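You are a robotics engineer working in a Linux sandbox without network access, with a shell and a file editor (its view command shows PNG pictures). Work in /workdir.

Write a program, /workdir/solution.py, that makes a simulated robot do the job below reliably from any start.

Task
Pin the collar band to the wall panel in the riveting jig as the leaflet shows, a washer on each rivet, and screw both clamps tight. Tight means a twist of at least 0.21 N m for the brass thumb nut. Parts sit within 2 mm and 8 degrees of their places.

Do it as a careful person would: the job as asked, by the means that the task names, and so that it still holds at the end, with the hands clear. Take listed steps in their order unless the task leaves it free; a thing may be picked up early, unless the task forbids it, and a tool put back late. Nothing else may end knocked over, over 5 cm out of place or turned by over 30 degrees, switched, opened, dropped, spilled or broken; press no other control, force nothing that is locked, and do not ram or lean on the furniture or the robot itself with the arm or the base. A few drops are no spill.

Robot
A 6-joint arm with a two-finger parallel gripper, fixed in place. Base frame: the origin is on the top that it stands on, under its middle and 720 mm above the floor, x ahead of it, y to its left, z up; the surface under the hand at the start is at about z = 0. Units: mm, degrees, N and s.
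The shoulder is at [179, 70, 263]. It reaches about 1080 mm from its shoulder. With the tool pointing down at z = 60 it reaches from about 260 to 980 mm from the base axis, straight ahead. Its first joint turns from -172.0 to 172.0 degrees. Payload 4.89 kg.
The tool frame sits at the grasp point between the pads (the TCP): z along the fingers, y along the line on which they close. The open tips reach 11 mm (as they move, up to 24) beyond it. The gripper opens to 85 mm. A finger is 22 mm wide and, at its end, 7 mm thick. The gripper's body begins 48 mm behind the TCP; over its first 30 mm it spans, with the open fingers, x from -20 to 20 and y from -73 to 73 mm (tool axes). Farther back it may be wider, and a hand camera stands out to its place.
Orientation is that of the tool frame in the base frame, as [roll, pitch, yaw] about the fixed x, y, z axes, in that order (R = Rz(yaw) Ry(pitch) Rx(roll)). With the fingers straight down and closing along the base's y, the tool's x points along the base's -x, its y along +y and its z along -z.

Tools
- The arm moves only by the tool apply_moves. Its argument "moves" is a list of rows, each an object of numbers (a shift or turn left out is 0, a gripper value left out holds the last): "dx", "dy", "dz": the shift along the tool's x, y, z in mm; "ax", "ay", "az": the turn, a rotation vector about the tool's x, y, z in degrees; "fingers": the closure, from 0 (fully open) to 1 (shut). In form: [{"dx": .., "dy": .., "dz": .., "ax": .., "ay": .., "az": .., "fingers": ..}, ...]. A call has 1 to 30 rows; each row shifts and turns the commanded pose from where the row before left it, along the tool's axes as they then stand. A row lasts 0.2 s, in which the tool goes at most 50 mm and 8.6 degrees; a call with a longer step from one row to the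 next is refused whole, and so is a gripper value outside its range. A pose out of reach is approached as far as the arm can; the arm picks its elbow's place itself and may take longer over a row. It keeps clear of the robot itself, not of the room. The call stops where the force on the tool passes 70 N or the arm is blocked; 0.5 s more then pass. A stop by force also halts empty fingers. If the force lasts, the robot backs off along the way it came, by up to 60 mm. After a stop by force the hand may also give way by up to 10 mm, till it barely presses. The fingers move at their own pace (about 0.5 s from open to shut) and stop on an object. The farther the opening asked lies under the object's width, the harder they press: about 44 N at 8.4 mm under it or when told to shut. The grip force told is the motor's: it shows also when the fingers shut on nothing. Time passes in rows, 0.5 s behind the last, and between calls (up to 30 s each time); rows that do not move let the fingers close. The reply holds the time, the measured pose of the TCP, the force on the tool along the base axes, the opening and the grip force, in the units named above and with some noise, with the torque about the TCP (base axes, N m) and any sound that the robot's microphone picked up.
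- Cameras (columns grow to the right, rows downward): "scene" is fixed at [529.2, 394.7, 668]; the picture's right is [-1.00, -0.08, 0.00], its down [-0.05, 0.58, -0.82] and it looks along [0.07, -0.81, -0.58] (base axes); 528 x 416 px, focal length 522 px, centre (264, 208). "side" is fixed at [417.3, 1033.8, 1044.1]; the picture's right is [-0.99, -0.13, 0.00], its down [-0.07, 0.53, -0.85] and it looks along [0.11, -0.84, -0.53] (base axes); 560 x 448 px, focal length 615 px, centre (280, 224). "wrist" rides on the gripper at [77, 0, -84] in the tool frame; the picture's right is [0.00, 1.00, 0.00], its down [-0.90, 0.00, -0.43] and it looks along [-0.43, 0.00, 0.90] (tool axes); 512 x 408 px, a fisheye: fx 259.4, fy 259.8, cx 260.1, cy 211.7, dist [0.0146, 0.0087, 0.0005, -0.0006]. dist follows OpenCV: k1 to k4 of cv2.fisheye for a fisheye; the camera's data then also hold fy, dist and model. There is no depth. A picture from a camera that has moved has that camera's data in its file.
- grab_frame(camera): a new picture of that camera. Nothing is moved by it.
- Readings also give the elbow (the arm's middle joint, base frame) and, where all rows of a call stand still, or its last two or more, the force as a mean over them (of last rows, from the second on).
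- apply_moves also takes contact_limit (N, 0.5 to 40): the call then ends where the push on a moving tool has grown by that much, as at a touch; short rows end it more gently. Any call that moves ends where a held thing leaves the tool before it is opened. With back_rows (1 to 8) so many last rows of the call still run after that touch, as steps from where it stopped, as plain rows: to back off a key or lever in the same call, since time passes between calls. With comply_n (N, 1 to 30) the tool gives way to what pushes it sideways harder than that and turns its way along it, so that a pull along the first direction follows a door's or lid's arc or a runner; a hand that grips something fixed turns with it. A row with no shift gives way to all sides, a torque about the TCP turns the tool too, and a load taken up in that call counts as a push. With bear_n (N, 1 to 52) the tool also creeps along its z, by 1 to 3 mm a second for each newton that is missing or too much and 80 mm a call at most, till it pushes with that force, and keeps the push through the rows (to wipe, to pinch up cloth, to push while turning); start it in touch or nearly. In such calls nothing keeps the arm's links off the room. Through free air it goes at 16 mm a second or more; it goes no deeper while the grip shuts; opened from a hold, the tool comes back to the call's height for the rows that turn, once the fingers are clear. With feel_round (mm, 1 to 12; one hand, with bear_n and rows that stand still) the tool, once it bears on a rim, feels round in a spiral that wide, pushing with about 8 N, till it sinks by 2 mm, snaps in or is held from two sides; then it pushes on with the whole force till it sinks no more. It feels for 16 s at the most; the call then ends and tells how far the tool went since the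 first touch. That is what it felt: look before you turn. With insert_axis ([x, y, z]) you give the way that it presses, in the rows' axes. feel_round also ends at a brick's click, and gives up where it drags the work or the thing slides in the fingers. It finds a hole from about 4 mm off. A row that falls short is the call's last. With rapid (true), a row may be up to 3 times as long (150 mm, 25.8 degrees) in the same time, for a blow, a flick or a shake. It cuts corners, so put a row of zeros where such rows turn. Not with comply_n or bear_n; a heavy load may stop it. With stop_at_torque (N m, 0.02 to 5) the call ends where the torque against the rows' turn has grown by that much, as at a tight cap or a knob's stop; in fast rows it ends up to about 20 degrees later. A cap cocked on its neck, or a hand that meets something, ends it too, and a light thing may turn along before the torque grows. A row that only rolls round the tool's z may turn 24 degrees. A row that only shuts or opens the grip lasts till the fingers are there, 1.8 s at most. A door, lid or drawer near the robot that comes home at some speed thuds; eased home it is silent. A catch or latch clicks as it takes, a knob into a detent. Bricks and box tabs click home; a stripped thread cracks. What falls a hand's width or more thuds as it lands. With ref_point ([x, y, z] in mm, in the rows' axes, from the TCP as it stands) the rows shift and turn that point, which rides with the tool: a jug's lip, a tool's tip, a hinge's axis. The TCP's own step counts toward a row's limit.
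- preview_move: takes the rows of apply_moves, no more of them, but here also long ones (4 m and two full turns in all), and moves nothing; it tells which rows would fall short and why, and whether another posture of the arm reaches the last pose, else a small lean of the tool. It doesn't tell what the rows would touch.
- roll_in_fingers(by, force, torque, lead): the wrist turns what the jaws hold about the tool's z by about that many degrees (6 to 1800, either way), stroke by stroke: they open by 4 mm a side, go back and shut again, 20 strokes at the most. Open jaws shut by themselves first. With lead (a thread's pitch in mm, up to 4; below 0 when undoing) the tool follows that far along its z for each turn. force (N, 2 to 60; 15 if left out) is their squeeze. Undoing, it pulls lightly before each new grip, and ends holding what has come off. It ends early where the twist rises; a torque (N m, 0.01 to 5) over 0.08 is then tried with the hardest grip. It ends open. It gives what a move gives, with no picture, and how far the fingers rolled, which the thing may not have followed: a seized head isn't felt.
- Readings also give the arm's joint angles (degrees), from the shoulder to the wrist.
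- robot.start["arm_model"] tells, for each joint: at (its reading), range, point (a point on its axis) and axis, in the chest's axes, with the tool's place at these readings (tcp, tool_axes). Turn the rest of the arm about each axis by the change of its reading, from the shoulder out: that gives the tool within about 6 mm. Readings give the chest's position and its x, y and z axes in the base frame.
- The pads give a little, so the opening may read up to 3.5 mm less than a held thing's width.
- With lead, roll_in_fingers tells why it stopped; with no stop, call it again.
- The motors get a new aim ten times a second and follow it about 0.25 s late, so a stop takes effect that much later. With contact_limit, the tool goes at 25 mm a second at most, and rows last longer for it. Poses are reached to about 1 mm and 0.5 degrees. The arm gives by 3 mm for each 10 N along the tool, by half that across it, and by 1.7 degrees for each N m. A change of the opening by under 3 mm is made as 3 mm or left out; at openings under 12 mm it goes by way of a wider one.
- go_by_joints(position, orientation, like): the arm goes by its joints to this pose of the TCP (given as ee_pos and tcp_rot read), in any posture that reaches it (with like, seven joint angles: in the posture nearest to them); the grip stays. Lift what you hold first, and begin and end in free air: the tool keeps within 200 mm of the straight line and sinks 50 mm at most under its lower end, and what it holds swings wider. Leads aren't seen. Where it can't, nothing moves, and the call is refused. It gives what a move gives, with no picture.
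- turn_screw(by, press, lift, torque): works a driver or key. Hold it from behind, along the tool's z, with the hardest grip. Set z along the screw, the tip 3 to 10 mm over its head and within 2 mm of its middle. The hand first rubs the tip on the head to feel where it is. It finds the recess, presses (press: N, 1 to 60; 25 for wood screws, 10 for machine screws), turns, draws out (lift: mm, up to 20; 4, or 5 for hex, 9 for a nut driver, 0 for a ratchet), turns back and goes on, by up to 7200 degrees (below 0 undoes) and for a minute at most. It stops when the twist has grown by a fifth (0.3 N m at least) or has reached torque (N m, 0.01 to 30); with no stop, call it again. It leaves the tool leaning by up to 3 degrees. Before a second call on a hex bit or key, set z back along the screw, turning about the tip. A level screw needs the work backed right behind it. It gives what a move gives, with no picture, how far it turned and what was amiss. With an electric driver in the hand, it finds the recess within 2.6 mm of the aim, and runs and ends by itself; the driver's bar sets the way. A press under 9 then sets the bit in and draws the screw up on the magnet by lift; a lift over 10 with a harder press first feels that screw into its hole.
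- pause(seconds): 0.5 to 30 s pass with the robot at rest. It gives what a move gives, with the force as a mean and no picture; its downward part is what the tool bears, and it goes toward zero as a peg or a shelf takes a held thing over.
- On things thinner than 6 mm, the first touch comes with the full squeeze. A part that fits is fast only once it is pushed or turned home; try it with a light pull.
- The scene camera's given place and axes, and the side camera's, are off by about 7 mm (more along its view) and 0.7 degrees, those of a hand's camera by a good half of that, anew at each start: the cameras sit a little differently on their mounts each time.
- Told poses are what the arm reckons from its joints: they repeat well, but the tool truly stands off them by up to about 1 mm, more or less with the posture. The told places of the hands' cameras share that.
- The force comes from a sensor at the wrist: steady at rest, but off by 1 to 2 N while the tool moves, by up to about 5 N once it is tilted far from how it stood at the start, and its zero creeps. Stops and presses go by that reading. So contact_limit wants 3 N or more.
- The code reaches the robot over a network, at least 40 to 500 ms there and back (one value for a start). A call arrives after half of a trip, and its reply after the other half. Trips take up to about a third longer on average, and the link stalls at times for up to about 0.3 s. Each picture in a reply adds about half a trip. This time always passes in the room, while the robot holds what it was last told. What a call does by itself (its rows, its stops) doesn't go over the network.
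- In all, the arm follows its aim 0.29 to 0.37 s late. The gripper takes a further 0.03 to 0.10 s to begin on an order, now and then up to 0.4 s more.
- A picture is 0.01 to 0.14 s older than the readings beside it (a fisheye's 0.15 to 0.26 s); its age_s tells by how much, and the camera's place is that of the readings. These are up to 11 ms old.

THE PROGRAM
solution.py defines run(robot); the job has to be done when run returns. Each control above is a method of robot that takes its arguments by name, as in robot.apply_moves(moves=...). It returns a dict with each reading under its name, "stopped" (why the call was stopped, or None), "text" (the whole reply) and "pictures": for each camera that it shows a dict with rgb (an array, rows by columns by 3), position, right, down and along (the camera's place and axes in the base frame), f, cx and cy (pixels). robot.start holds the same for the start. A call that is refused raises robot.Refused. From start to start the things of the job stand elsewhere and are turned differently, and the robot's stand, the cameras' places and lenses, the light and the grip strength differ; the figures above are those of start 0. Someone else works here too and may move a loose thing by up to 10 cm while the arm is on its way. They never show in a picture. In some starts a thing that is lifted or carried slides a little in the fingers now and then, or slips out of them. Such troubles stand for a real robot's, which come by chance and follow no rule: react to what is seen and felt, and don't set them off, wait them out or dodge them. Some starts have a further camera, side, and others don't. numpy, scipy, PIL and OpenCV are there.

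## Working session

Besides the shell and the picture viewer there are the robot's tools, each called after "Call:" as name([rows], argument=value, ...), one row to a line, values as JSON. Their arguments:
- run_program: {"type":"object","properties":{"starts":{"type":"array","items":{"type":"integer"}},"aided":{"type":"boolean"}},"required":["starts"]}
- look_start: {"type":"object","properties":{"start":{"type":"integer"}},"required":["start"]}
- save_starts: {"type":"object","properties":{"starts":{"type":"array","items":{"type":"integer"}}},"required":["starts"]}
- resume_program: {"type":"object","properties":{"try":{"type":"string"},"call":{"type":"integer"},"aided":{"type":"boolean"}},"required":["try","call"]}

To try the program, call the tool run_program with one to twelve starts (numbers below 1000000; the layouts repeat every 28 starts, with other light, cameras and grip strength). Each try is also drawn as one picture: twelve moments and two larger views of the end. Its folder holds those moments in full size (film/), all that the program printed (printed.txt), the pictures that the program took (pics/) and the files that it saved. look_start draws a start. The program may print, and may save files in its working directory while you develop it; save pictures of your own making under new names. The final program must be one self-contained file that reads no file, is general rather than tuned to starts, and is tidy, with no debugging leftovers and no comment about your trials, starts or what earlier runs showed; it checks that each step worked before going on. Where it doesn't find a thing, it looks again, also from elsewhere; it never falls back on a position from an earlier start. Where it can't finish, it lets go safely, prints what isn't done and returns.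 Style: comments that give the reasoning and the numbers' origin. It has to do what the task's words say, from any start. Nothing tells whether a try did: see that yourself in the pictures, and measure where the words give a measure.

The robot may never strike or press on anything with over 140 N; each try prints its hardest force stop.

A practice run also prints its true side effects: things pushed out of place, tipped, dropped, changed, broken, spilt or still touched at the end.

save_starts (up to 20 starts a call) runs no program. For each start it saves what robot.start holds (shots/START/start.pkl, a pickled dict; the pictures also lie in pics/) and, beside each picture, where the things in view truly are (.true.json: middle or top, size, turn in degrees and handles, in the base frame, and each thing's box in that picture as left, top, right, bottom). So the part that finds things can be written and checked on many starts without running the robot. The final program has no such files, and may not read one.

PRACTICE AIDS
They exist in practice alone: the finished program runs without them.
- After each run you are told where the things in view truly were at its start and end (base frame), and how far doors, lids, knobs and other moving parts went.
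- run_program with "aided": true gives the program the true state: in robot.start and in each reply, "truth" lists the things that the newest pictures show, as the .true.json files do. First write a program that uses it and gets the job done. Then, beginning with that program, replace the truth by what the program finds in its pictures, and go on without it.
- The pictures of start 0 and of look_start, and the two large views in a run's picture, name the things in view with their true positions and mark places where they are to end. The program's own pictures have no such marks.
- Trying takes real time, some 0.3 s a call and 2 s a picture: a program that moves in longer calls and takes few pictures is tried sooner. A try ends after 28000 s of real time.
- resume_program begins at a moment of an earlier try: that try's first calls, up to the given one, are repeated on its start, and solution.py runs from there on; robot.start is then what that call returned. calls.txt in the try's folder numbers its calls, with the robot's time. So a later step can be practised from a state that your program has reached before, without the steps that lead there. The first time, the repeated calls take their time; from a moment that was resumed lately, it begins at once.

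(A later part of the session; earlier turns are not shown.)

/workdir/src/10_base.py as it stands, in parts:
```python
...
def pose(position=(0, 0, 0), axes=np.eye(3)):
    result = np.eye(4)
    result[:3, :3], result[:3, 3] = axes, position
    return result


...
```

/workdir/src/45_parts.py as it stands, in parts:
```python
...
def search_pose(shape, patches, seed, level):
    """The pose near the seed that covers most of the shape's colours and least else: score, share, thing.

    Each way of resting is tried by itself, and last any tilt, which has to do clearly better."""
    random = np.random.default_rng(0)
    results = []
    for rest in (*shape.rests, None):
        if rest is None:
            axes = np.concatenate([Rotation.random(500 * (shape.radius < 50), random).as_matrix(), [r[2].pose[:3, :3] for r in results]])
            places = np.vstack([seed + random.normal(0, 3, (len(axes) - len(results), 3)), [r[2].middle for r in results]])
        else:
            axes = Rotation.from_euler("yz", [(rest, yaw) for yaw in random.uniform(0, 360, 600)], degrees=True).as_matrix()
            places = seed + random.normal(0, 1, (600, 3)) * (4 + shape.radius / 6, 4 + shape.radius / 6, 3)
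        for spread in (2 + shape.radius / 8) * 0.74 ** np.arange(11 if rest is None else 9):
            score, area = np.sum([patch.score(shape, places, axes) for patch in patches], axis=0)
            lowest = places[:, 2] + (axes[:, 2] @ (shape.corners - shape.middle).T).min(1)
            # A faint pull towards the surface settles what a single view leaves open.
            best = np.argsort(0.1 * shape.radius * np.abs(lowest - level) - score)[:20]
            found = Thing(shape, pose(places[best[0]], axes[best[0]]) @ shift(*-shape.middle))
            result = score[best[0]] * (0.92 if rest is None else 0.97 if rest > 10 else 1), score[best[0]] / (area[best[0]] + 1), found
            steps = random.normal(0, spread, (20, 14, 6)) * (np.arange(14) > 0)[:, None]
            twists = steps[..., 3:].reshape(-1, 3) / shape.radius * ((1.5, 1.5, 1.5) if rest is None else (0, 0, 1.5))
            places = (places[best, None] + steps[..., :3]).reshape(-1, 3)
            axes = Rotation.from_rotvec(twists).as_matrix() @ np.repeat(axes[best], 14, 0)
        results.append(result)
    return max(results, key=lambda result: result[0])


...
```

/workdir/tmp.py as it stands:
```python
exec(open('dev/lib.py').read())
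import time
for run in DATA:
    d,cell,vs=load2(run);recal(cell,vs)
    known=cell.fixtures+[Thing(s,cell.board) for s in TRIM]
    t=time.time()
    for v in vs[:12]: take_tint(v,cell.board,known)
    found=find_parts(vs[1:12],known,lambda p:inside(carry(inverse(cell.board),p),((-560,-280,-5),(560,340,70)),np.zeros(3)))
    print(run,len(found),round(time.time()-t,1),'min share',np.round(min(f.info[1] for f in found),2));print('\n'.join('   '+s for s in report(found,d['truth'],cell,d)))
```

```bash
cd /workdir && python3 - <<'E'
p='/workdir/src/45_parts.py';s=open(p).read()
s=s.replace('''    results = []
    for rest in (*shape.rests, None):
        if rest is None:
            axes = np.concatenate([Rotation.random(500 * (shape.radius < 50), random).as_matrix(), [r[2].pose[:3, :3] for r in results]])
            places = np.vstack([seed + random.normal(0, 3, (len(axes) - len(results), 3)), [r[2].middle for r in results]])
''','''    results = []
    for rest in (*shape.rests, None):
        if rest is None:
            axes = np.concatenate([Rotation.random(500, random).as_matrix(), [r[2].pose[:3, :3] for r in results]])
            places = np.vstack([seed + random.normal(0, 3, (500, 3)), [r[2].middle for r in results]])
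''')
open(p,'w').write(s)
E
python3 tmp.py 2>&1 | sed 's/np.float[0-9]*//g'
```

```text
009_start0 70 54.3 min share 0.35
   panel [754.0, -743.0, 28.0] err [-4.7  6.2 -0.4] tilt 20/0 (32218, (0.73), (0.54), False, 4)
   washer [470.0, -314.0, 25.0] err [ 1.6 -1.2 -0. ] tilt 178/0 (472, (0.64), (0.94), False, 4)
   washer [438.0, -282.0, 25.0] err [ 1.  -0.7 -0.1] tilt 179/0 (355, (0.46), (0.95), False, 4)
   washer [405.0, -249.0, 25.0] err [ 1.4 -1.2 -0. ] tilt 179/0 (351, (0.49), (0.86), False, 4)
   rivet [430.0, -517.0, 23.0] err [ 1.7 -1.4 -0.5] tilt 0/0 (354, (0.55), (0.69), True, 4)
   washer [373.0, -217.0, 25.0] err [ 0.9 -0.8 -0.5] tilt 178/0 (357, (0.57), (0.95), False, 3)
   MISSED rivet [491.0, -186.0, 23.0] tilt 0
   washer [340.0, -184.0, 25.0] err [ 1.2 -1.4  0.5] tilt 161/0 (348, (0.8), (0.78), False, 2)
   clamp [416.0, -125.0, 18.0] err [ 1.6 -1.6 -0.1] tilt 3/3 (1887, (0.79), (0.84), True, 2)
   EXTRA washer [-244.   11.   23.] (291, (0.37), (0.34), False, 4)
   EXTRA washer [-268.    1.   24.] (323, (0.38), (0.4), False, 4)
   EXTRA washer [-268.    1.   24.] (325, (0.38), (0.4), False, 4)
   EXTRA washer [-238.   10.   21.] (303, (0.36), (0.25), False, 4)
   EXTRA washer [-238.   -7.   31.] (301, (0.35), (0.32), False, 4)
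   EXTRA washer [-270.   -1.   24.] (311, (0.37), (0.26), False, 4)
   EXTRA washer [-247.   -5.   35.] (317, (0.37), (0.25), False, 4)
   EXTRA washer [-328.   -3.   26.] (250, (0.38), (0.47), False, 3)
   EXTRA washer [-326.   -3.   25.] (251, (0.38), (0.2), False, 3)
   EXTRA washer [-247.   -2.   41.] (313, (0.36), (0.3), False, 4)
   EXTRA washer [-364.    8.   25.] (235, (0.35), (0.36), False, 3)
   EXTRA washer [-359.   -1.   28.] (234, (0.35), (0.51), False, 3)
   EXTRA washer [-279.    4.   33.] (322, (0.37), (0.35), False, 4)
   EXTRA washer [-275.   -1.   36.] (322, (0.38), (0.3), False, 4)
   EXTRA washer [-310.    8.   24.] (320, (0.37), (0.38), False, 4)
   EXTRA washer [-308.    6.   27.] (316, (0.36), (0.28), False, 4)
   EXTRA washer [-238.   10.   22.] (293, (0.36), (0.28), False, 4)
   EXTRA washer [-273.   -0.   38.] (317, (0.37), (0.26), False, 4)
   EXTRA washer [-248.   -6.   44.] (303, (0.37), (0.36), False, 4)
   EXTRA washer [-308.    6.   27.] (316, (0.37), (0.31), False, 4)
   EXTRA washer [-309.   -4.   31.] (315, (0.36), (0.38), False, 4)
   EXTRA washer [-273.   -0.   39.] (312, (0.36), (0.28), False, 4)
   EXTRA washer [-358.   -1.   29.] (238, (0.36), (0.55), False, 3)
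   EXTRA washer [-315.   -1.   37.] (248, (0.37), (0.19), False, 3)
   EXTRA washer [-383.   -3.   26.] (241, (0.36), (0.28), False, 3)
   EXTRA rivet [-404.   79.   21.] (405, (0.81), (0.39), False, 3)
   EXTRA washer [-382.   -5.   26.] (238, (0.36), (0.33), False, 3)
   EXTRA washer [-308.   -7.   31.] (309, (0.36), (0.37), False, 4)
   EXTRA washer [-308.   -4.   31.] (313, (0.36), (0.34), False, 4)
   EXTRA washer [-380.   -4.   28.] (240, (0.36), (0.27), False, 3)
   EXTRA washer [-395.   86.   19.] (315, (0.48), (0.16), False, 3)
   EXTRA washer [-308.   10.   25.] (313, (0.37), (0.41), False, 4)
   EXTRA washer [-306.    3.   32.] (310, (0.36), (0.39), False, 4)
   EXTRA washer [-313.  -10.   39.] (254, (0.38), (0.3), False, 3)
   EXTRA washer [-273.   -0.   38.] (314, (0.36), (0.29), False, 4)
   EXTRA washer [-274.   -1.   37.] (314, (0.37), (0.24), False, 4)
   EXTRA washer [-274.   -1.   37.] (313, (0.37), (0.12), False, 4)
   EXTRA washer [-380.   -3.   29.] (241, (0.36), (0.38), False, 3)
   EXTRA washer [-274.    0.   39.] (313, (0.37), (0.3), False, 4)
   EXTRA washer [-310.   -8.   41.] (250, (0.38), (0.36), False, 3)
   EXTRA washer [-353.   -1.   37.] (240, (0.36), (0.34), False, 3)
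   EXTRA washer [-271.   -0.   39.] (290, (0.36), (0.29), False, 4)
   EXTRA rivet [ 280. -105.   10.] (210, (0.54), (0.61), False, 4)
   EXTRA washer [-302.   -2.   36.] (305, (0.36), (0.47), False, 4)
   EXTRA washer [-126.  233.   63.] (176, (0.4), (0.27), False, 2)
   EXTRA washer [234. 129.  17.] (60, (0.36), (0.37), False, 4)
   EXTRA washer [-123.  234.   62.] (176, (0.4), (0.32), False, 2)
   EXTRA washer [-127.  232.   64.] (174, (0.4), (0.12), False, 2)
   EXTRA washer [-189.  234.   62.] (95, (0.42), (0.24), False, 1)
   EXTRA washer [-164.  230.   57.] (86, (0.38), (0.33), False, 1)
   EXTRA washer [-208.  234.   62.] (90, (0.41), (0.21), False, 1)
   EXTRA washer [-126.  233.   63.] (174, (0.4), (0.23), False, 2)
   EXTRA washer [-226.  234.   62.] (86, (0.38), (0.38), False, 1)
   EXTRA washer [-238.   10.   21.] (290, (0.35), (0.5), False, 4)
   EXTRA washer [-125.  233.   63.] (176, (0.4), (0.24), False, 2)
009_start5 166 92.4 min share 0.35
   panel [1058.0, -143.0, 28.0] err [ 0.6  1.1 -0.2] tilt 21/0 (39158, (0.92), (0.52), False, 4)
   washer [555.0, -40.0, 25.0] err [ 0.9 -0.3 -0.1] tilt 178/0 (453, (0.85), (0.87), False, 3)
   washer [509.0, -40.0, 25.0] err [ 0.9 -0.3 -0.1] tilt 179/0 (552, (0.74), (0.9), False, 4)
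   MISSED rivet [384.0, -11.0, 23.0] tilt 0
   washer [463.0, -40.0, 25.0] err [ 0.8 -0.3  0.1] tilt 179/0 (541, (0.79), (0.95), False, 4)
   washer [417.0, -40.0, 25.0] err [ 0.8 -0.3  0. ] tilt 176/0 (564, (0.92), (0.97), False, 3)
   washer [371.0, -40.0, 25.0] err [ 0.9 -0.3 -0.1] tilt 177/0 (370, (0.86), (0.92), False, 2)
   EXTRA rivet [52. 41. 40.] (97, (0.36), (0.0), False, 4)
   EXTRA washer [119.  44.  47.] (114, (0.37), (0.0), False, 4)
   EXTRA washer [-242.   12.   25.] (291, (0.36), (0.44), False, 4)
   EXTRA washer [-227.    1.   25.] (320, (0.39), (0.2), False, 4)
   EXTRA washer [126.  51.  35.] (106, (0.36), (0.0), False, 4)
   EXTRA rivet [45. 45. 37.] (120, (0.35), (0.0), False, 4)
   EXTRA washer [112.  54.  36.] (110, (0.38), (0.0), False, 4)
   EXTRA washer [117.  54.  34.] (109, (0.42), (0.0), False, 4)
   EXTRA nut [-232.   21.    5.] (282, (0.93), (0.22), False, 4)
   EXTRA washer [-227.   -2.   23.] (345, (0.4), (0.19), False, 4)
   EXTRA washer [-228.    1.   25.] (319, (0.38), (0.17), False, 4)
   EXTRA washer [-245.    0.   25.] (304, (0.36), (0.33), False, 4)
   EXTRA washer [-228.    0.   25.] (347, (0.4), (0.21), False, 4)
   EXTRA washer [-342.   84.   24.] (315, (0.36), (0.22), False, 4)
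   EXTRA washer [-328.   74.   18.] (312, (0.36), (0.21), False, 4)
   EXTRA rivet [-192.  138.   20.] (324, (0.79), (0.44), False, 4)
   EXTRA washer [-297.   78.   15.] (321, (0.37), (0.29), False, 4)
   EXTRA washer [-308.  116.   28.] (309, (0.36), (0.05), False, 4)
   EXTRA washer [-253.   89.   19.] (325, (0.38), (0.13), False, 4)
   EXTRA washer [-223.   91.   20.] (319, (0.37), (0.09), False, 4)
   EXTRA washer [-287.   74.   20.] (332, (0.39), (0.17), False, 4)
   EXTRA washer [-348.    5.   27.] (275, (0.41), (0.21), False, 3)
   EXTRA washer [-210.   75.   16.] (346, (0.42), (0.13), False, 4)
   EXTRA washer [-222.  121.   29.] (314, (0.36), (0.04), False, 4)
   EXTRA washer [-250.   87.   19.] (332, (0.39), (0.14), False, 4)
   EXTRA washer [-403.   75.   16.] (286, (0.44), (0.4), False, 3)
   EXTRA washer [-268.   82.   25.] (322, (0.37), (0.19), False, 4)
   EXTRA washer [-227.    0.   25.] (348, (0.4), (0.25), False, 4)
   EXTRA washer [-238.   79.   26.] (331, (0.38), (0.05), False, 4)
   EXTRA washer [-322.   74.   20.] (308, (0.36), (0.07), False, 4)
   EXTRA washer [-228.   79.   25.] (329, (0.38), (0.17), False, 4)
   EXTRA washer [-277.   74.   23.] (318, (0.37), (0.14), False, 4)
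   EXTRA washer [-401.   87.   18.] (237, (0.35), (0.25), False, 3)
   EXTRA washer [-373.    9.   22.] (248, (0.37), (0.45), False, 3)
   EXTRA washer [-325.   -2.   26.] (262, (0.39), (0.36), False, 3)
   EXTRA washer [-314.   73.   17.] (305, (0.35), (0.15), False, 4)
   EXTRA washer [-308.  116.   29.] (309, (0.36), (0.06), False, 4)
   EXTRA washer [-195.  117.   25.] (314, (0.37), (0.17), False, 4)
   EXTRA washer [-226.   -3.   23.] (350, (0.41), (0.32), False, 4)
   EXTRA washer [-384.  230.   62.] (256, (0.39), (0.43), False, 3)
   EXTRA washer [-329.   97.   28.] (308, (0.35), (0.0), False, 4)
   EXTRA washer [-386.    5.   28.] (242, (0.36), (0.42), False, 3)
   EXTRA washer [-326.   74.   23.] (305, (0.35), (0.35), False, 4)
   EXTRA washer [-317.   -5.   27.] (326, (0.38), (0.37), False, 4)
   EXTRA washer [-297.  114.   26.] (310, (0.36), (0.02), False, 4)
   EXTRA washer [-239.  100.   27.] (322, (0.37), (0.0), False, 4)
   EXTRA washer [-196.  131.   32.] (301, (0.35), (0.13), False, 4)
   EXTRA washer [-318.    6.   29.] (252, (0.38), (0.35), False, 3)
   EXTRA washer [-351.   -0.   26.] (275, (0.41), (0.41), False, 3)
   EXTRA washer [-389.  229.   64.] (259, (0.39), (0.53), False, 3)
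   EXTRA washer [-328.   97.   29.] (309, (0.35), (0.0), False, 4)
   EXTRA washer [-265.   85.   27.] (323, (0.37), (0.16), False, 4)
   EXTRA washer [-278.   73.   26.] (308, (0.37), (0.19), False, 4)
   EXTRA washer [-326.   92.   30.] (310, (0.35), (0.02), False, 4)
   EXTRA washer [-239.  100.   28.] (322, (0.37), (0.0), False, 4)
   EXTRA washer [-195.  105.   24.] (310, (0.36), (0.16), False, 4)
   EXTRA washer [-287.   99.   34.] (308, (0.36), (0.0), False, 4)
   EXTRA washer [-375.    6.   30.] (246, (0.37), (0.31), False, 3)
   EXTRA washer [-227.   -0.   25.] (347, (0.4), (0.24), False, 4)
   EXTRA washer [-351.  231.   61.] (155, (0.35), (0.28), False, 2)
   EXTRA washer [-351.   -0.   26.] (273, (0.41), (0.3), False, 3)
   EXTRA washer [-232.  106.   25.] (303, (0.35), (0.0), False, 4)
   EXTRA washer [-227.  101.   24.] (311, (0.36), (0.0), False, 4)
   EXTRA washer [-283.   75.   33.] (305, (0.36), (0.16), False, 4)
   EXTRA washer [-389.  229.   64.] (258, (0.39), (0.59), False, 3)
   EXTRA washer [-364.   -8.   34.] (254, (0.38), (0.3), False, 3)
   EXTRA washer [-352.   -1.   28.] (271, (0.41), (0.35), False, 3)
   EXTRA washer [-227.   -1.   26.] (346, (0.4), (0.18), False, 4)
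   EXTRA washer [-205.   78.   16.] (346, (0.41), (0.0), False, 4)
   EXTRA washer [-210.   76.   16.] (346, (0.42), (0.23), False, 4)
   EXTRA washer [-207.   77.   15.] (345, (0.42), (0.03), False, 4)
   EXTRA washer [-198.   75.   19.] (344, (0.41), (0.11), False, 4)
   EXTRA rivet [-353.    5.   35.] (200, (0.41), (0.24), False, 3)
   EXTRA washer [-377.   79.   14.] (313, (0.36), (0.36), False, 4)
   EXTRA washer [-320.   -5.   30.] (261, (0.39), (0.23), False, 3)
   EXTRA washer [-221.    9.   24.] (315, (0.37), (0.38), False, 4)
   EXTRA washer [-230.   -6.   31.] (318, (0.37), (0.23), False, 4)
   EXTRA washer [-343.   -5.   35.] (269, (0.4), (0.39), False, 3)
   EXTRA washer [-362.   -5.   38.] (257, (0.39), (0.33), False, 3)
   EXTRA washer [-227.    1.   26.] (346, (0.4), (0.5), False, 4)
   EXTRA washer [-287.   98.   33.] (309, (0.36), (0.0), False, 4)
   EXTRA washer [-340.   -2.   39.] (268, (0.4), (0.29), False, 3)
   EXTRA washer [-320.   -5.   29.] (261, (0.39), (0.29), False, 3)
   EXTRA washer [-273.   73.   23.] (308, (0.37), (0.3), False, 4)
   EXTRA washer [-273.   73.   24.] (308, (0.37), (0.2), False, 4)
   EXTRA washer [-309.   -3.   23.] (318, (0.37), (0.24), False, 4)
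   EXTRA washer [-316.   -5.   28.] (327, (0.38), (0.28), False, 4)
   EXTRA washer [-342.   -6.   37.] (268, (0.4), (0.55), False, 3)
   EXTRA washer [-227.   -2.   28.] (345, (0.4), (0.25), False, 4)
   EXTRA washer [-359.   -6.   39.] (254, (0.38), (0.35), False, 3)
   EXTRA washer [-316.   92.   37.] (314, (0.36), (0.02), False, 4)
   EXTRA washer [-226.   -0.   29.] (347, (0.4), (0.28), False, 4)
   EXTRA washer [-340.   -6.   39.] (266, (0.4), (0.38), False, 3)
   EXTRA washer [-319.   -5.   30.] (259, (0.39), (0.31), False, 3)
   EXTRA washer [-357.   -6.   41.] (253, (0.39), (0.31), False, 3)
   EXTRA washer [-339.   -6.   40.] (267, (0.4), (0.37), False, 3)
   EXTRA washer [-319.   -4.   30.] (260, (0.39), (0.33), False, 3)
   EXTRA washer [-288.   90.   42.] (313, (0.36), (0.03), False, 4)
   EXTRA washer [-226.   -3.   30.] (344, (0.4), (0.35), False, 4)
   EXTRA washer [-226.   -3.   30.] (347, (0.4), (0.26), False, 4)
   EXTRA washer [-199.   77.   19.] (342, (0.41), (0.02), False, 4)
   EXTRA washer [-315.   -9.   28.] (325, (0.38), (0.2), False, 4)
   EXTRA washer [376. -22.  14.] (321, (0.75), (0.49), False, 2)
   EXTRA washer [343.   5.  25.] (154, (0.36), (0.98), False, 2)
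   EXTRA washer [386.  58.  21.] (218, (0.35), (0.7), False, 4)
   EXTRA washer [235. 130.  17.] (165, (0.54), (0.0), False, 4)
   EXTRA washer [343.   5.  25.] (222, (0.36), (0.94), False, 3)
   EXTRA washer [343.   5.  25.] (223, (0.36), (0.93), False, 3)
   EXTRA washer [-184.  226.   51.] (111, (0.49), (0.1), False, 1)
   EXTRA washer [-229.  225.   53.] (106, (0.47), (0.2), False, 1)
   EXTRA washer [-226.  223.   57.] (106, (0.47), (0.2), False, 1)
   EXTRA washer [-135.  222.   60.] (160, (0.37), (0.19), False, 2)
   EXTRA washer [-385.  231.   62.] (261, (0.39), (0.43), False, 3)
   EXTRA washer [-132.  223.   58.] (158, (0.36), (0.14), False, 2)
   EXTRA washer [-194.  114.   26.] (306, (0.36), (0.28), False, 4)
   EXTRA washer [-229.    4.   32.] (307, (0.36), (0.19), False, 4)
   EXTRA washer [-377.   79.   14.] (309, (0.36), (0.33), False, 4)
   EXTRA washer [-221.  121.   28.] (314, (0.37), (0.06), False, 4)
   EXTRA washer [-179.  222.   59.] (110, (0.49), (0.1), False, 1)
   EXTRA washer [-196.   84.   22.] (335, (0.4), (0.16), False, 4)
   EXTRA washer [-196.   74.   22.] (341, (0.41), (0.23), False, 4)
   EXTRA washer [-203.   80.   26.] (340, (0.41), (0.08), False, 4)
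   EXTRA washer [-235.   74.   22.] (325, (0.38), (0.26), False, 4)
   EXTRA washer [-226.    6.   28.] (311, (0.37), (0.41), False, 4)
   EXTRA washer [-263.   86.   28.] (323, (0.37), (0.1), False, 4)
   EXTRA washer [-275.   73.   24.] (307, (0.37), (0.35), False, 4)
   EXTRA washer [-225.  109.   26.] (311, (0.36), (0.01), False, 4)
   EXTRA washer [-226.   -1.   27.] (342, (0.4), (0.19), False, 4)
   EXTRA washer [-204.   74.   23.] (339, (0.41), (0.28), False, 4)
   EXTRA washer [-284.   87.   50.] (320, (0.37), (0.06), False, 4)
   EXTRA washer [-235.   75.   29.] (326, (0.38), (0.07), False, 4)
   EXTRA washer [-238.  100.   29.] (321, (0.37), (0.0), False, 4)
   EXTRA washer [-195.  109.   25.] (311, (0.37), (0.18), False, 4)
   EXTRA washer [-323.   73.   24.] (305, (0.35), (0.3), False, 4)
   EXTRA washer [-238.  100.   29.] (319, (0.37), (0.0), False, 4)
   EXTRA washer [-219.  226.   52.] (105, (0.46), (0.17), False, 1)
   EXTRA washer [-233.   73.   23.] (321, (0.37), (0.15), False, 4)
   EXTRA washer [-370.  227.   62.] (244, (0.37), (0.38), False, 3)
   EXTRA washer [-235.   74.   30.] (324, (0.38), (0.08), False, 4)
   EXTRA washer [-195.  113.   24.] (313, (0.37), (0.22), False, 4)
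   EXTRA washer [-227.   84.   22.] (309, (0.36), (0.12), False, 4)
   EXTRA washer [-227.   -2.   30.] (345, (0.4), (0.25), False, 4)
   EXTRA washer [-378.  226.   66.] (253, (0.38), (0.4), False, 3)
   EXTRA washer [-377.   79.   14.] (311, (0.36), (0.3), False, 4)
   EXTRA washer [-178.  221.   61.] (109, (0.48), (0.1), False, 1)
   EXTRA washer [-226.   -2.   30.] (346, (0.4), (0.46), False, 4)
< truncated lines 220-561 >
...] (306, (0.35), (0.18), False, 4)
   EXTRA washer [-259.   -0.   36.] (345, (0.4), (0.26), False, 4)
   EXTRA washer [-337.   -3.   31.] (243, (0.37), (0.52), False, 3)
   EXTRA washer [-283.   -7.   34.] (314, (0.37), (0.24), False, 4)
   EXTRA washer [-342.   -1.   37.] (262, (0.4), (0.08), False, 3)
   EXTRA washer [-373.   -0.   36.] (235, (0.36), (0.35), False, 3)
   EXTRA washer [-373.   -1.   35.] (237, (0.36), (0.39), False, 3)
   EXTRA washer [-278.   -7.   35.] (312, (0.37), (0.34), False, 4)
   EXTRA washer [-372.   -0.   37.] (239, (0.36), (0.39), False, 3)
   EXTRA washer [-241.    6.   27.] (323, (0.38), (0.15), False, 4)
   EXTRA washer [-212.   -1.   38.] (307, (0.36), (0.19), False, 4)
   EXTRA washer [-211.   -1.   39.] (305, (0.36), (0.2), False, 4)
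   EXTRA washer [-286.   74.   22.] (307, (0.35), (0.27), False, 4)
   EXTRA washer [-336.   -3.   31.] (244, (0.38), (0.54), False, 3)
   EXTRA washer [-341.   -1.   37.] (263, (0.4), (0.35), False, 3)
   EXTRA washer [-133.  230.   62.] (195, (0.44), (0.19), False, 2)
   EXTRA washer [-107.  230.   58.] (279, (0.43), (0.22), False, 3)
   EXTRA washer [-133.  233.   64.] (194, (0.44), (0.0), False, 2)
   EXTRA washer [-334.  231.   58.] (159, (0.36), (0.33), False, 2)
   EXTRA washer [-129.  230.   60.] (101, (0.45), (0.33), False, 1)
   EXTRA washer [-213.  232.   62.] (84, (0.37), (0.24), False, 1)
   EXTRA rivet [-244.    6.   25.] (227, (0.36), (0.39), False, 4)
   EXTRA washer [-228.    7.   26.] (287, (0.38), (0.34), False, 4)
   EXTRA washer [-242.   -5.   29.] (332, (0.39), (0.34), False, 4)
   EXTRA washer [-187.  223.   46.] (86, (0.38), (0.36), False, 1)
   EXTRA washer [-186.  219.   53.] (86, (0.38), (0.53), False, 1)
   EXTRA washer [-109.  230.   60.] (278, (0.42), (0.13), False, 3)
   EXTRA washer [-280.   73.   23.] (303, (0.35), (0.13), False, 4)
   EXTRA washer [-245.   -8.   30.] (347, (0.41), (0.21), False, 4)
   EXTRA washer [-274.   -0.   37.] (221, (0.35), (0.15), False, 4)
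   EXTRA washer [-108.  230.   61.] (280, (0.43), (0.09), False, 3)
   EXTRA washer [-178.  218.   56.] (85, (0.38), (0.33), False, 1)
   EXTRA washer [-206.  221.   49.] (80, (0.36), (0.47), False, 1)
010_start12 32 41.7 min share 0.36
   panel [393.0, -142.0, 28.0] err [-0.6  1.2 -0.7] tilt 21/0 (33192, (0.7), (0.49), False, 4)
   washer [290.0, -645.0, 25.0] err [0.2 0.4 0.8] tilt 172/0 (363, (0.61), (0.85), False, 4)
   washer [290.0, -691.0, 25.0] err [0.2 0.2 0.3] tilt 178/0 (352, (0.48), (0.97), False, 4)
   washer [290.0, -737.0, 25.0] err [0.1 0.2 0.3] tilt 179/0 (498, (0.67), (0.92), False, 4)
   washer [290.0, -783.0, 25.0] err [0.2 0.2 0.3] tilt 176/0 (544, (0.87), (0.95), False, 3)
   washer [290.0, -829.0, 25.0] err [0.1 0.2 0.6] tilt 177/0 (348, (0.85), (0.97), False, 2)
   nut [479.0, -774.0, 13.0] err [-0.9  0.8 -2.5] tilt 53/57 (1198, (0.77), (0.5), False, 4)
   EXTRA washer [-70.  26.  27.] (93, (0.38), (0.0), False, 4)
   EXTRA washer [-191.  134.   29.] (246, (0.44), (0.29), False, 4)
   EXTRA washer [-358.   -1.   24.] (279, (0.43), (0.17), False, 3)
   EXTRA washer [-366.    0.   25.] (263, (0.41), (0.34), False, 3)
   EXTRA washer [-387.    3.   26.] (226, (0.36), (0.29), False, 3)
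   EXTRA washer [-358.   -1.   25.] (279, (0.43), (0.22), False, 3)
   EXTRA washer [-404.   75.   14.] (251, (0.44), (0.2), False, 3)
   EXTRA washer [-358.   -1.   25.] (278, (0.43), (0.22), False, 3)
   EXTRA washer [-367.    2.   36.] (252, (0.39), (0.35), False, 3)
   EXTRA washer [-359.   10.   21.] (263, (0.41), (0.41), False, 3)
   EXTRA washer [-357.   -2.   34.] (281, (0.43), (0.22), False, 3)
   EXTRA washer [-351.   -6.   31.] (268, (0.41), (0.35), False, 3)
   EXTRA washer [-349.    6.   32.] (271, (0.42), (0.16), False, 3)
   EXTRA washer [-358.   -1.   37.] (280, (0.43), (0.25), False, 3)
   EXTRA washer [-357.    1.   43.] (278, (0.43), (0.25), False, 3)
   EXTRA washer [236. 130.  17.] (73, (0.37), (0.0), False, 4)
010_start1 81 55.4 min share 0.35
   panel [754.0, -743.0, 28.0] err [ 0.1 -0.3 -1.6] tilt 20/0 (35069, (0.85), (0.47), False, 4)
   band [829.0, -667.0, 27.0] err [ 1.4 -1.3 -1.6] tilt 1/0 (17546, (0.81), (0.8), False, 4)
   rivet [521.0, -214.0, 23.0] err [ 1.4 -1.2  0.6] tilt 2/0 (421, (0.86), (0.83), False, 4)
   washer [470.0, -314.0, 25.0] err [ 1.5 -1.4  0.4] tilt 178/0 (602, (0.79), (0.91), False, 4)
   washer [438.0, -282.0, 25.0] err [ 1.  -1.1  0.1] tilt 177/0 (420, (0.67), (0.94), False, 4)
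   washer [405.0, -249.0, 25.0] err [ 1.6 -1.5  0.4] tilt 177/0 (531, (0.74), (0.94), False, 4)
   washer [373.0, -217.0, 25.0] err [ 0.8 -1.1 -0.1] tilt 177/0 (478, (0.76), (0.92), False, 3)
   washer [340.0, -184.0, 25.0] err [ 1.6 -1.4  0.6] tilt 179/0 (347, (0.84), (1.0), False, 2)
   clamp [420.0, -482.0, 18.0] err [ 1.9 -0.8 -0.1] tilt 3/3 (3100, (0.67), (0.84), True, 4)
   EXTRA washer [-259.   92.   21.] (315, (0.36), (0.14), False, 4)
   EXTRA washer [-255.  118.   26.] (309, (0.36), (0.0), False, 4)
   EXTRA washer [-256.   91.   20.] (313, (0.36), (0.15), False, 4)
   EXTRA rivet [-193.  141.   16.] (299, (0.79), (0.35), True, 4)
   EXTRA washer [-349.   -3.   23.] (262, (0.39), (0.22), False, 3)
   EXTRA washer [-324.   -6.   24.] (267, (0.4), (0.18), False, 3)
   EXTRA washer [-349.    3.   23.] (262, (0.39), (0.19), False, 3)
   EXTRA washer [-386.    5.   27.] (235, (0.35), (0.35), False, 3)
   EXTRA washer [-284.   -5.   25.] (320, (0.37), (0.25), False, 4)
   EXTRA washer [-280.   -2.   25.] (318, (0.36), (0.08), False, 4)
   EXTRA washer [-280.   -2.   25.] (318, (0.36), (0.1), False, 4)
   EXTRA washer [-280.   -2.   26.] (317, (0.36), (0.1), False, 4)
   EXTRA washer [-312.   -5.   21.] (299, (0.38), (0.22), False, 4)
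   EXTRA washer [-350.   -3.   22.] (262, (0.39), (0.22), False, 3)
   EXTRA washer [-322.   -6.   26.] (264, (0.4), (0.23), False, 3)
   EXTRA washer [-311.   -6.   23.] (255, (0.38), (0.19), False, 3)
   EXTRA washer [-347.   -2.   23.] (261, (0.39), (0.08), False, 3)
   EXTRA washer [-380.    5.   27.] (234, (0.35), (0.27), False, 3)
   EXTRA washer [-349.   -4.   23.] (261, (0.39), (0.31), False, 3)
   EXTRA washer [-400.   77.   18.] (335, (0.5), (0.25), False, 3)
   EXTRA washer [-387.   -4.   30.] (80, (0.36), (0.24), False, 1)
   EXTRA washer [-300.   75.   20.] (318, (0.37), (0.15), False, 4)
   EXTRA washer [-320.   -2.   28.] (260, (0.39), (0.25), False, 3)
   EXTRA washer [-309.   -7.   24.] (287, (0.37), (0.15), False, 4)
   EXTRA washer [-311.   -4.   25.] (255, (0.39), (0.3), False, 3)
   EXTRA washer [-268.   10.   21.] (306, (0.35), (0.24), False, 4)
   EXTRA washer [-383.   -3.   28.] (159, (0.37), (0.09), False, 2)
   EXTRA washer [-307.    8.   25.] (249, (0.37), (0.23), False, 3)
   EXTRA washer [-280.   -4.   27.] (317, (0.36), (0.19), False, 4)
   EXTRA washer [-337.   -6.   27.] (260, (0.39), (0.39), False, 3)
   EXTRA washer [-280.   -6.   27.] (319, (0.36), (0.26), False, 4)
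   EXTRA washer [-336.   78.   14.] (237, (0.35), (0.36), False, 3)
   EXTRA washer [-334.   79.   16.] (312, (0.36), (0.27), False, 4)
   EXTRA washer [-301.   76.   20.] (327, (0.38), (0.16), False, 4)
   EXTRA washer [-308.   -7.   26.] (256, (0.39), (0.12), False, 3)
   EXTRA washer [-336.   77.   15.] (318, (0.36), (0.25), False, 4)
   EXTRA washer [-388.   74.   22.] (236, (0.35), (0.26), False, 3)
   EXTRA washer [-307.   -7.   25.] (293, (0.38), (0.16), False, 4)
   EXTRA washer [-218.   86.   20.] (307, (0.36), (0.16), False, 4)
   EXTRA washer [-303.   77.   21.] (324, (0.37), (0.13), False, 4)
   EXTRA washer [-255.   78.   16.] (331, (0.38), (0.3), False, 4)
   EXTRA washer [-338.   -6.   29.] (261, (0.39), (0.21), False, 3)
   EXTRA washer [-255.   78.   16.] (321, (0.37), (0.16), False, 4)
   EXTRA washer [-308.   -7.   25.] (292, (0.38), (0.13), False, 4)
   EXTRA washer [-255.   74.   22.] (313, (0.36), (0.17), False, 4)
   EXTRA washer [-310.   -4.   26.] (252, (0.38), (0.19), False, 3)
   EXTRA washer [-379.    5.   28.] (236, (0.35), (0.4), False, 3)
   EXTRA washer [-257.   74.   21.] (314, (0.36), (0.21), False, 4)
   EXTRA washer [-289.   77.   16.] (308, (0.35), (0.18), False, 4)
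   EXTRA washer [-339.   -7.   30.] (260, (0.39), (0.24), False, 3)
   EXTRA washer [-125.  239.   74.] (205, (0.47), (0.17), False, 2)
   EXTRA washer [-125.  239.   74.] (203, (0.46), (0.25), False, 2)
   EXTRA washer [-193.  233.   62.] (92, (0.41), (0.26), False, 1)
   EXTRA washer [-291.  116.   28.] (229, (0.35), (0.0), False, 3)
   EXTRA washer [-223.  233.   62.] (92, (0.41), (0.32), False, 1)
   EXTRA washer [132.  68.  27.] (74, (0.44), (0.16), False, 4)
   EXTRA washer [-291.   77.   22.] (323, (0.37), (0.09), False, 4)
   EXTRA washer [-217.  232.   63.] (93, (0.41), (0.29), False, 1)
   EXTRA washer [-157.  235.   59.] (99, (0.44), (0.18), False, 1)
   EXTRA washer [-252.  117.   29.] (306, (0.35), (0.0), False, 4)
   EXTRA washer [-334.   81.   16.] (315, (0.36), (0.36), False, 4)
   EXTRA washer [-125.  239.   73.] (204, (0.47), (0.22), False, 2)
   EXTRA washer [-290.   74.   20.] (304, (0.35), (0.11), False, 4)
   EXTRA washer [-179.  235.   59.] (87, (0.39), (0.19), False, 1)
   EXTRA washer [-176.  234.   62.] (88, (0.39), (0.12), False, 1)
010_start17 90 69.6 min share 0.35
   panel [1058.0, -193.0, 28.0] err [ 1.1  0.6 -1.1] tilt 20/0 (36805, (0.82), (0.52), False, 4)
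   washer [555.0, -90.0, 25.0] err [ 0.9 -0.4 -0.1] tilt 179/0 (606, (0.8), (0.94), False, 4)
   washer [509.0, -90.0, 25.0] err [-0.5 -0.7 -1.6] tilt 177/0 (104, (0.57), (0.78), False, 1)
   washer [463.0, -90.0, 25.0] err [ 0.8 -0.3 -0.2] tilt 178/0 (596, (0.84), (0.93), False, 4)
   MISSED rivet [440.0, -42.0, 23.0] tilt 0
   washer [417.0, -90.0, 25.0] err [ 0.8 -0.4 -0.3] tilt 178/0 (474, (0.75), (0.95), False, 3)
   washer [371.0, -90.0, 25.0] err [ 0.7 -0.4 -0.5] tilt 175/0 (368, (0.85), (0.94), False, 2)
   EXTRA nut [-232.   41.    5.] (264, (0.99), (0.22), False, 4)
   EXTRA washer [-245.    1.   24.] (324, (0.39), (0.3), False, 4)
   EXTRA washer [-242.    1.   22.] (331, (0.39), (0.29), False, 4)
   EXTRA washer [-274.    4.   23.] (329, (0.38), (0.29), False, 4)
   EXTRA washer [-267.   -2.   27.] (325, (0.37), (0.27), False, 4)
   EXTRA washer [-240.    1.   24.] (338, (0.39), (0.22), False, 4)
   EXTRA washer [-290.   -4.   27.] (321, (0.37), (0.32), False, 4)
   EXTRA washer [-268.    7.   25.] (276, (0.36), (0.29), False, 4)
   EXTRA rivet [-195.  139.   16.] (317, (0.8), (0.37), True, 4)
   EXTRA washer [-267.   -2.   28.] (323, (0.37), (0.32), False, 4)
   EXTRA washer [-266.    1.   29.] (326, (0.37), (0.29), False, 4)
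   EXTRA washer [-307.    7.   26.] (249, (0.38), (0.4), False, 3)
   EXTRA washer [-363.    7.   26.] (249, (0.37), (0.33), False, 3)
   EXTRA washer [-282.   -6.   32.] (323, (0.37), (0.32), False, 4)
   EXTRA washer [-349.    8.   23.] (245, (0.37), (0.51), False, 3)
   EXTRA washer [-360.    6.   29.] (250, (0.38), (0.33), False, 3)
   EXTRA washer [-332.   -6.   29.] (247, (0.37), (0.38), False, 3)
   EXTRA washer [-359.    3.   30.] (247, (0.37), (0.33), False, 3)
   EXTRA washer [-248.   -1.   31.] (326, (0.38), (0.34), False, 4)
   EXTRA washer [-307.    5.   28.] (249, (0.38), (0.3), False, 3)
   EXTRA washer [-358.    6.   30.] (250, (0.38), (0.35), False, 3)
   EXTRA washer [-267.    2.   33.] (323, (0.38), (0.19), False, 4)
   EXTRA washer [-239.   -0.   25.] (334, (0.39), (0.26), False, 4)
   EXTRA washer [-240.    0.   28.] (328, (0.39), (0.25), False, 4)
   EXTRA washer [-264.   -1.   34.] (327, (0.38), (0.27), False, 4)
   EXTRA washer [-387.    5.   26.] (240, (0.36), (0.49), False, 3)
   EXTRA washer [-241.    5.   27.] (325, (0.38), (0.33), False, 4)
   EXTRA rivet [-399.   77.   24.] (226, (0.45), (0.33), False, 3)
   EXTRA washer [-358.    3.   30.] (248, (0.37), (0.35), False, 3)
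   EXTRA washer [-358.    5.   31.] (251, (0.38), (0.27), False, 3)
   EXTRA washer [-266.    1.   37.] (324, (0.37), (0.23), False, 4)
   EXTRA washer [-287.   -9.   35.] (312, (0.36), (0.42), False, 4)
   EXTRA washer [-387.    5.   26.] (242, (0.36), (0.57), False, 3)
   EXTRA washer [-243.    8.   29.] (333, (0.38), (0.26), False, 4)
   EXTRA washer [-385.    1.   27.] (240, (0.36), (0.35), False, 3)
   EXTRA washer [-311.   -3.   33.] (242, (0.37), (0.38), False, 3)
   EXTRA washer [-384.    0.   29.] (164, (0.37), (0.48), False, 2)
   EXTRA washer [-306.    4.   30.] (271, (0.36), (0.31), False, 4)
   EXTRA washer [-312.   -8.   34.] (240, (0.36), (0.4), False, 3)
   EXTRA washer [-354.    6.   28.] (232, (0.36), (0.11), False, 3)
   EXTRA washer [-381.   -5.   25.] (240, (0.36), (0.34), False, 3)
   EXTRA washer [-382.   -4.   27.] (240, (0.36), (0.17), False, 3)
   EXTRA washer [-240.    1.   29.] (332, (0.38), (0.13), False, 4)
   EXTRA washer [-240.    0.   28.] (326, (0.38), (0.29), False, 4)
   EXTRA washer [-306.    3.   31.] (239, (0.36), (0.39), False, 3)
   EXTRA washer [-308.    1.   35.] (241, (0.36), (0.26), False, 3)
   EXTRA washer [-360.    1.   35.] (163, (0.36), (0.33), False, 2)
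   EXTRA washer [-357.   -7.   28.] (244, (0.37), (0.43), False, 3)
   EXTRA washer [-264.   -1.   38.] (324, (0.38), (0.23), False, 4)
   EXTRA washer [-240.    2.   29.] (332, (0.38), (0.12), False, 4)
   EXTRA washer [-342.    1.   35.] (244, (0.37), (0.21), False, 3)
   EXTRA washer [-357.   -2.   39.] (248, (0.37), (0.35), False, 3)
   EXTRA washer [-379.   -5.   32.] (141, (0.36), (0.21), False, 2)
   EXTRA washer [-240.    2.   29.] (327, (0.38), (0.2), False, 4)
   EXTRA washer [-305.    2.   32.] (239, (0.37), (0.25), False, 3)
   EXTRA washer [-351.  -12.   38.] (168, (0.37), (0.39), False, 2)
   EXTRA washer [-239.    2.   27.] (331, (0.39), (0.02), False, 4)
   EXTRA washer [-264.   -2.   40.] (327, (0.38), (0.28), False, 4)
   EXTRA washer [-259.   -7.   34.] (323, (0.37), (0.34), False, 4)
   EXTRA washer [-264.   -4.   43.] (325, (0.38), (0.32), False, 4)
   EXTRA washer [-306.   -2.   36.] (242, (0.37), (0.37), False, 3)
   EXTRA washer [321. -42.  14.] (280, (0.74), (0.51), False, 2)
   EXTRA washer [-128.  235.   64.] (169, (0.39), (0.28), False, 2)
   EXTRA washer [-136.  231.   71.] (87, (0.39), (0.2), False, 1)
   EXTRA washer [-128.  234.   66.] (169, (0.39), (0.25), False, 2)
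   EXTRA rivet [-124.  234.   63.] (121, (0.4), (0.34), False, 2)
   EXTRA rivet [-245.    5.   33.] (235, (0.37), (0.32), False, 4)
   EXTRA washer [-125.  228.   75.] (167, (0.38), (0.21), False, 2)
   EXTRA washer [-184.  228.   55.] (84, (0.37), (0.3), False, 1)
   EXTRA washer [-197.  222.   58.] (80, (0.36), (0.32), False, 1)
   EXTRA washer [-250.   -7.   32.] (236, (0.37), (0.25), False, 4)
   EXTRA washer [-192.  230.   67.] (86, (0.38), (0.19), False, 1)
   EXTRA washer [-247.   -1.   39.] (235, (0.35), (0.24), False, 4)
   EXTRA washer [-215.  234.   66.] (84, (0.37), (0.27), False, 1)
   EXTRA washer [-233.  243.   73.] (79, (0.35), (0.4), False, 1)
```

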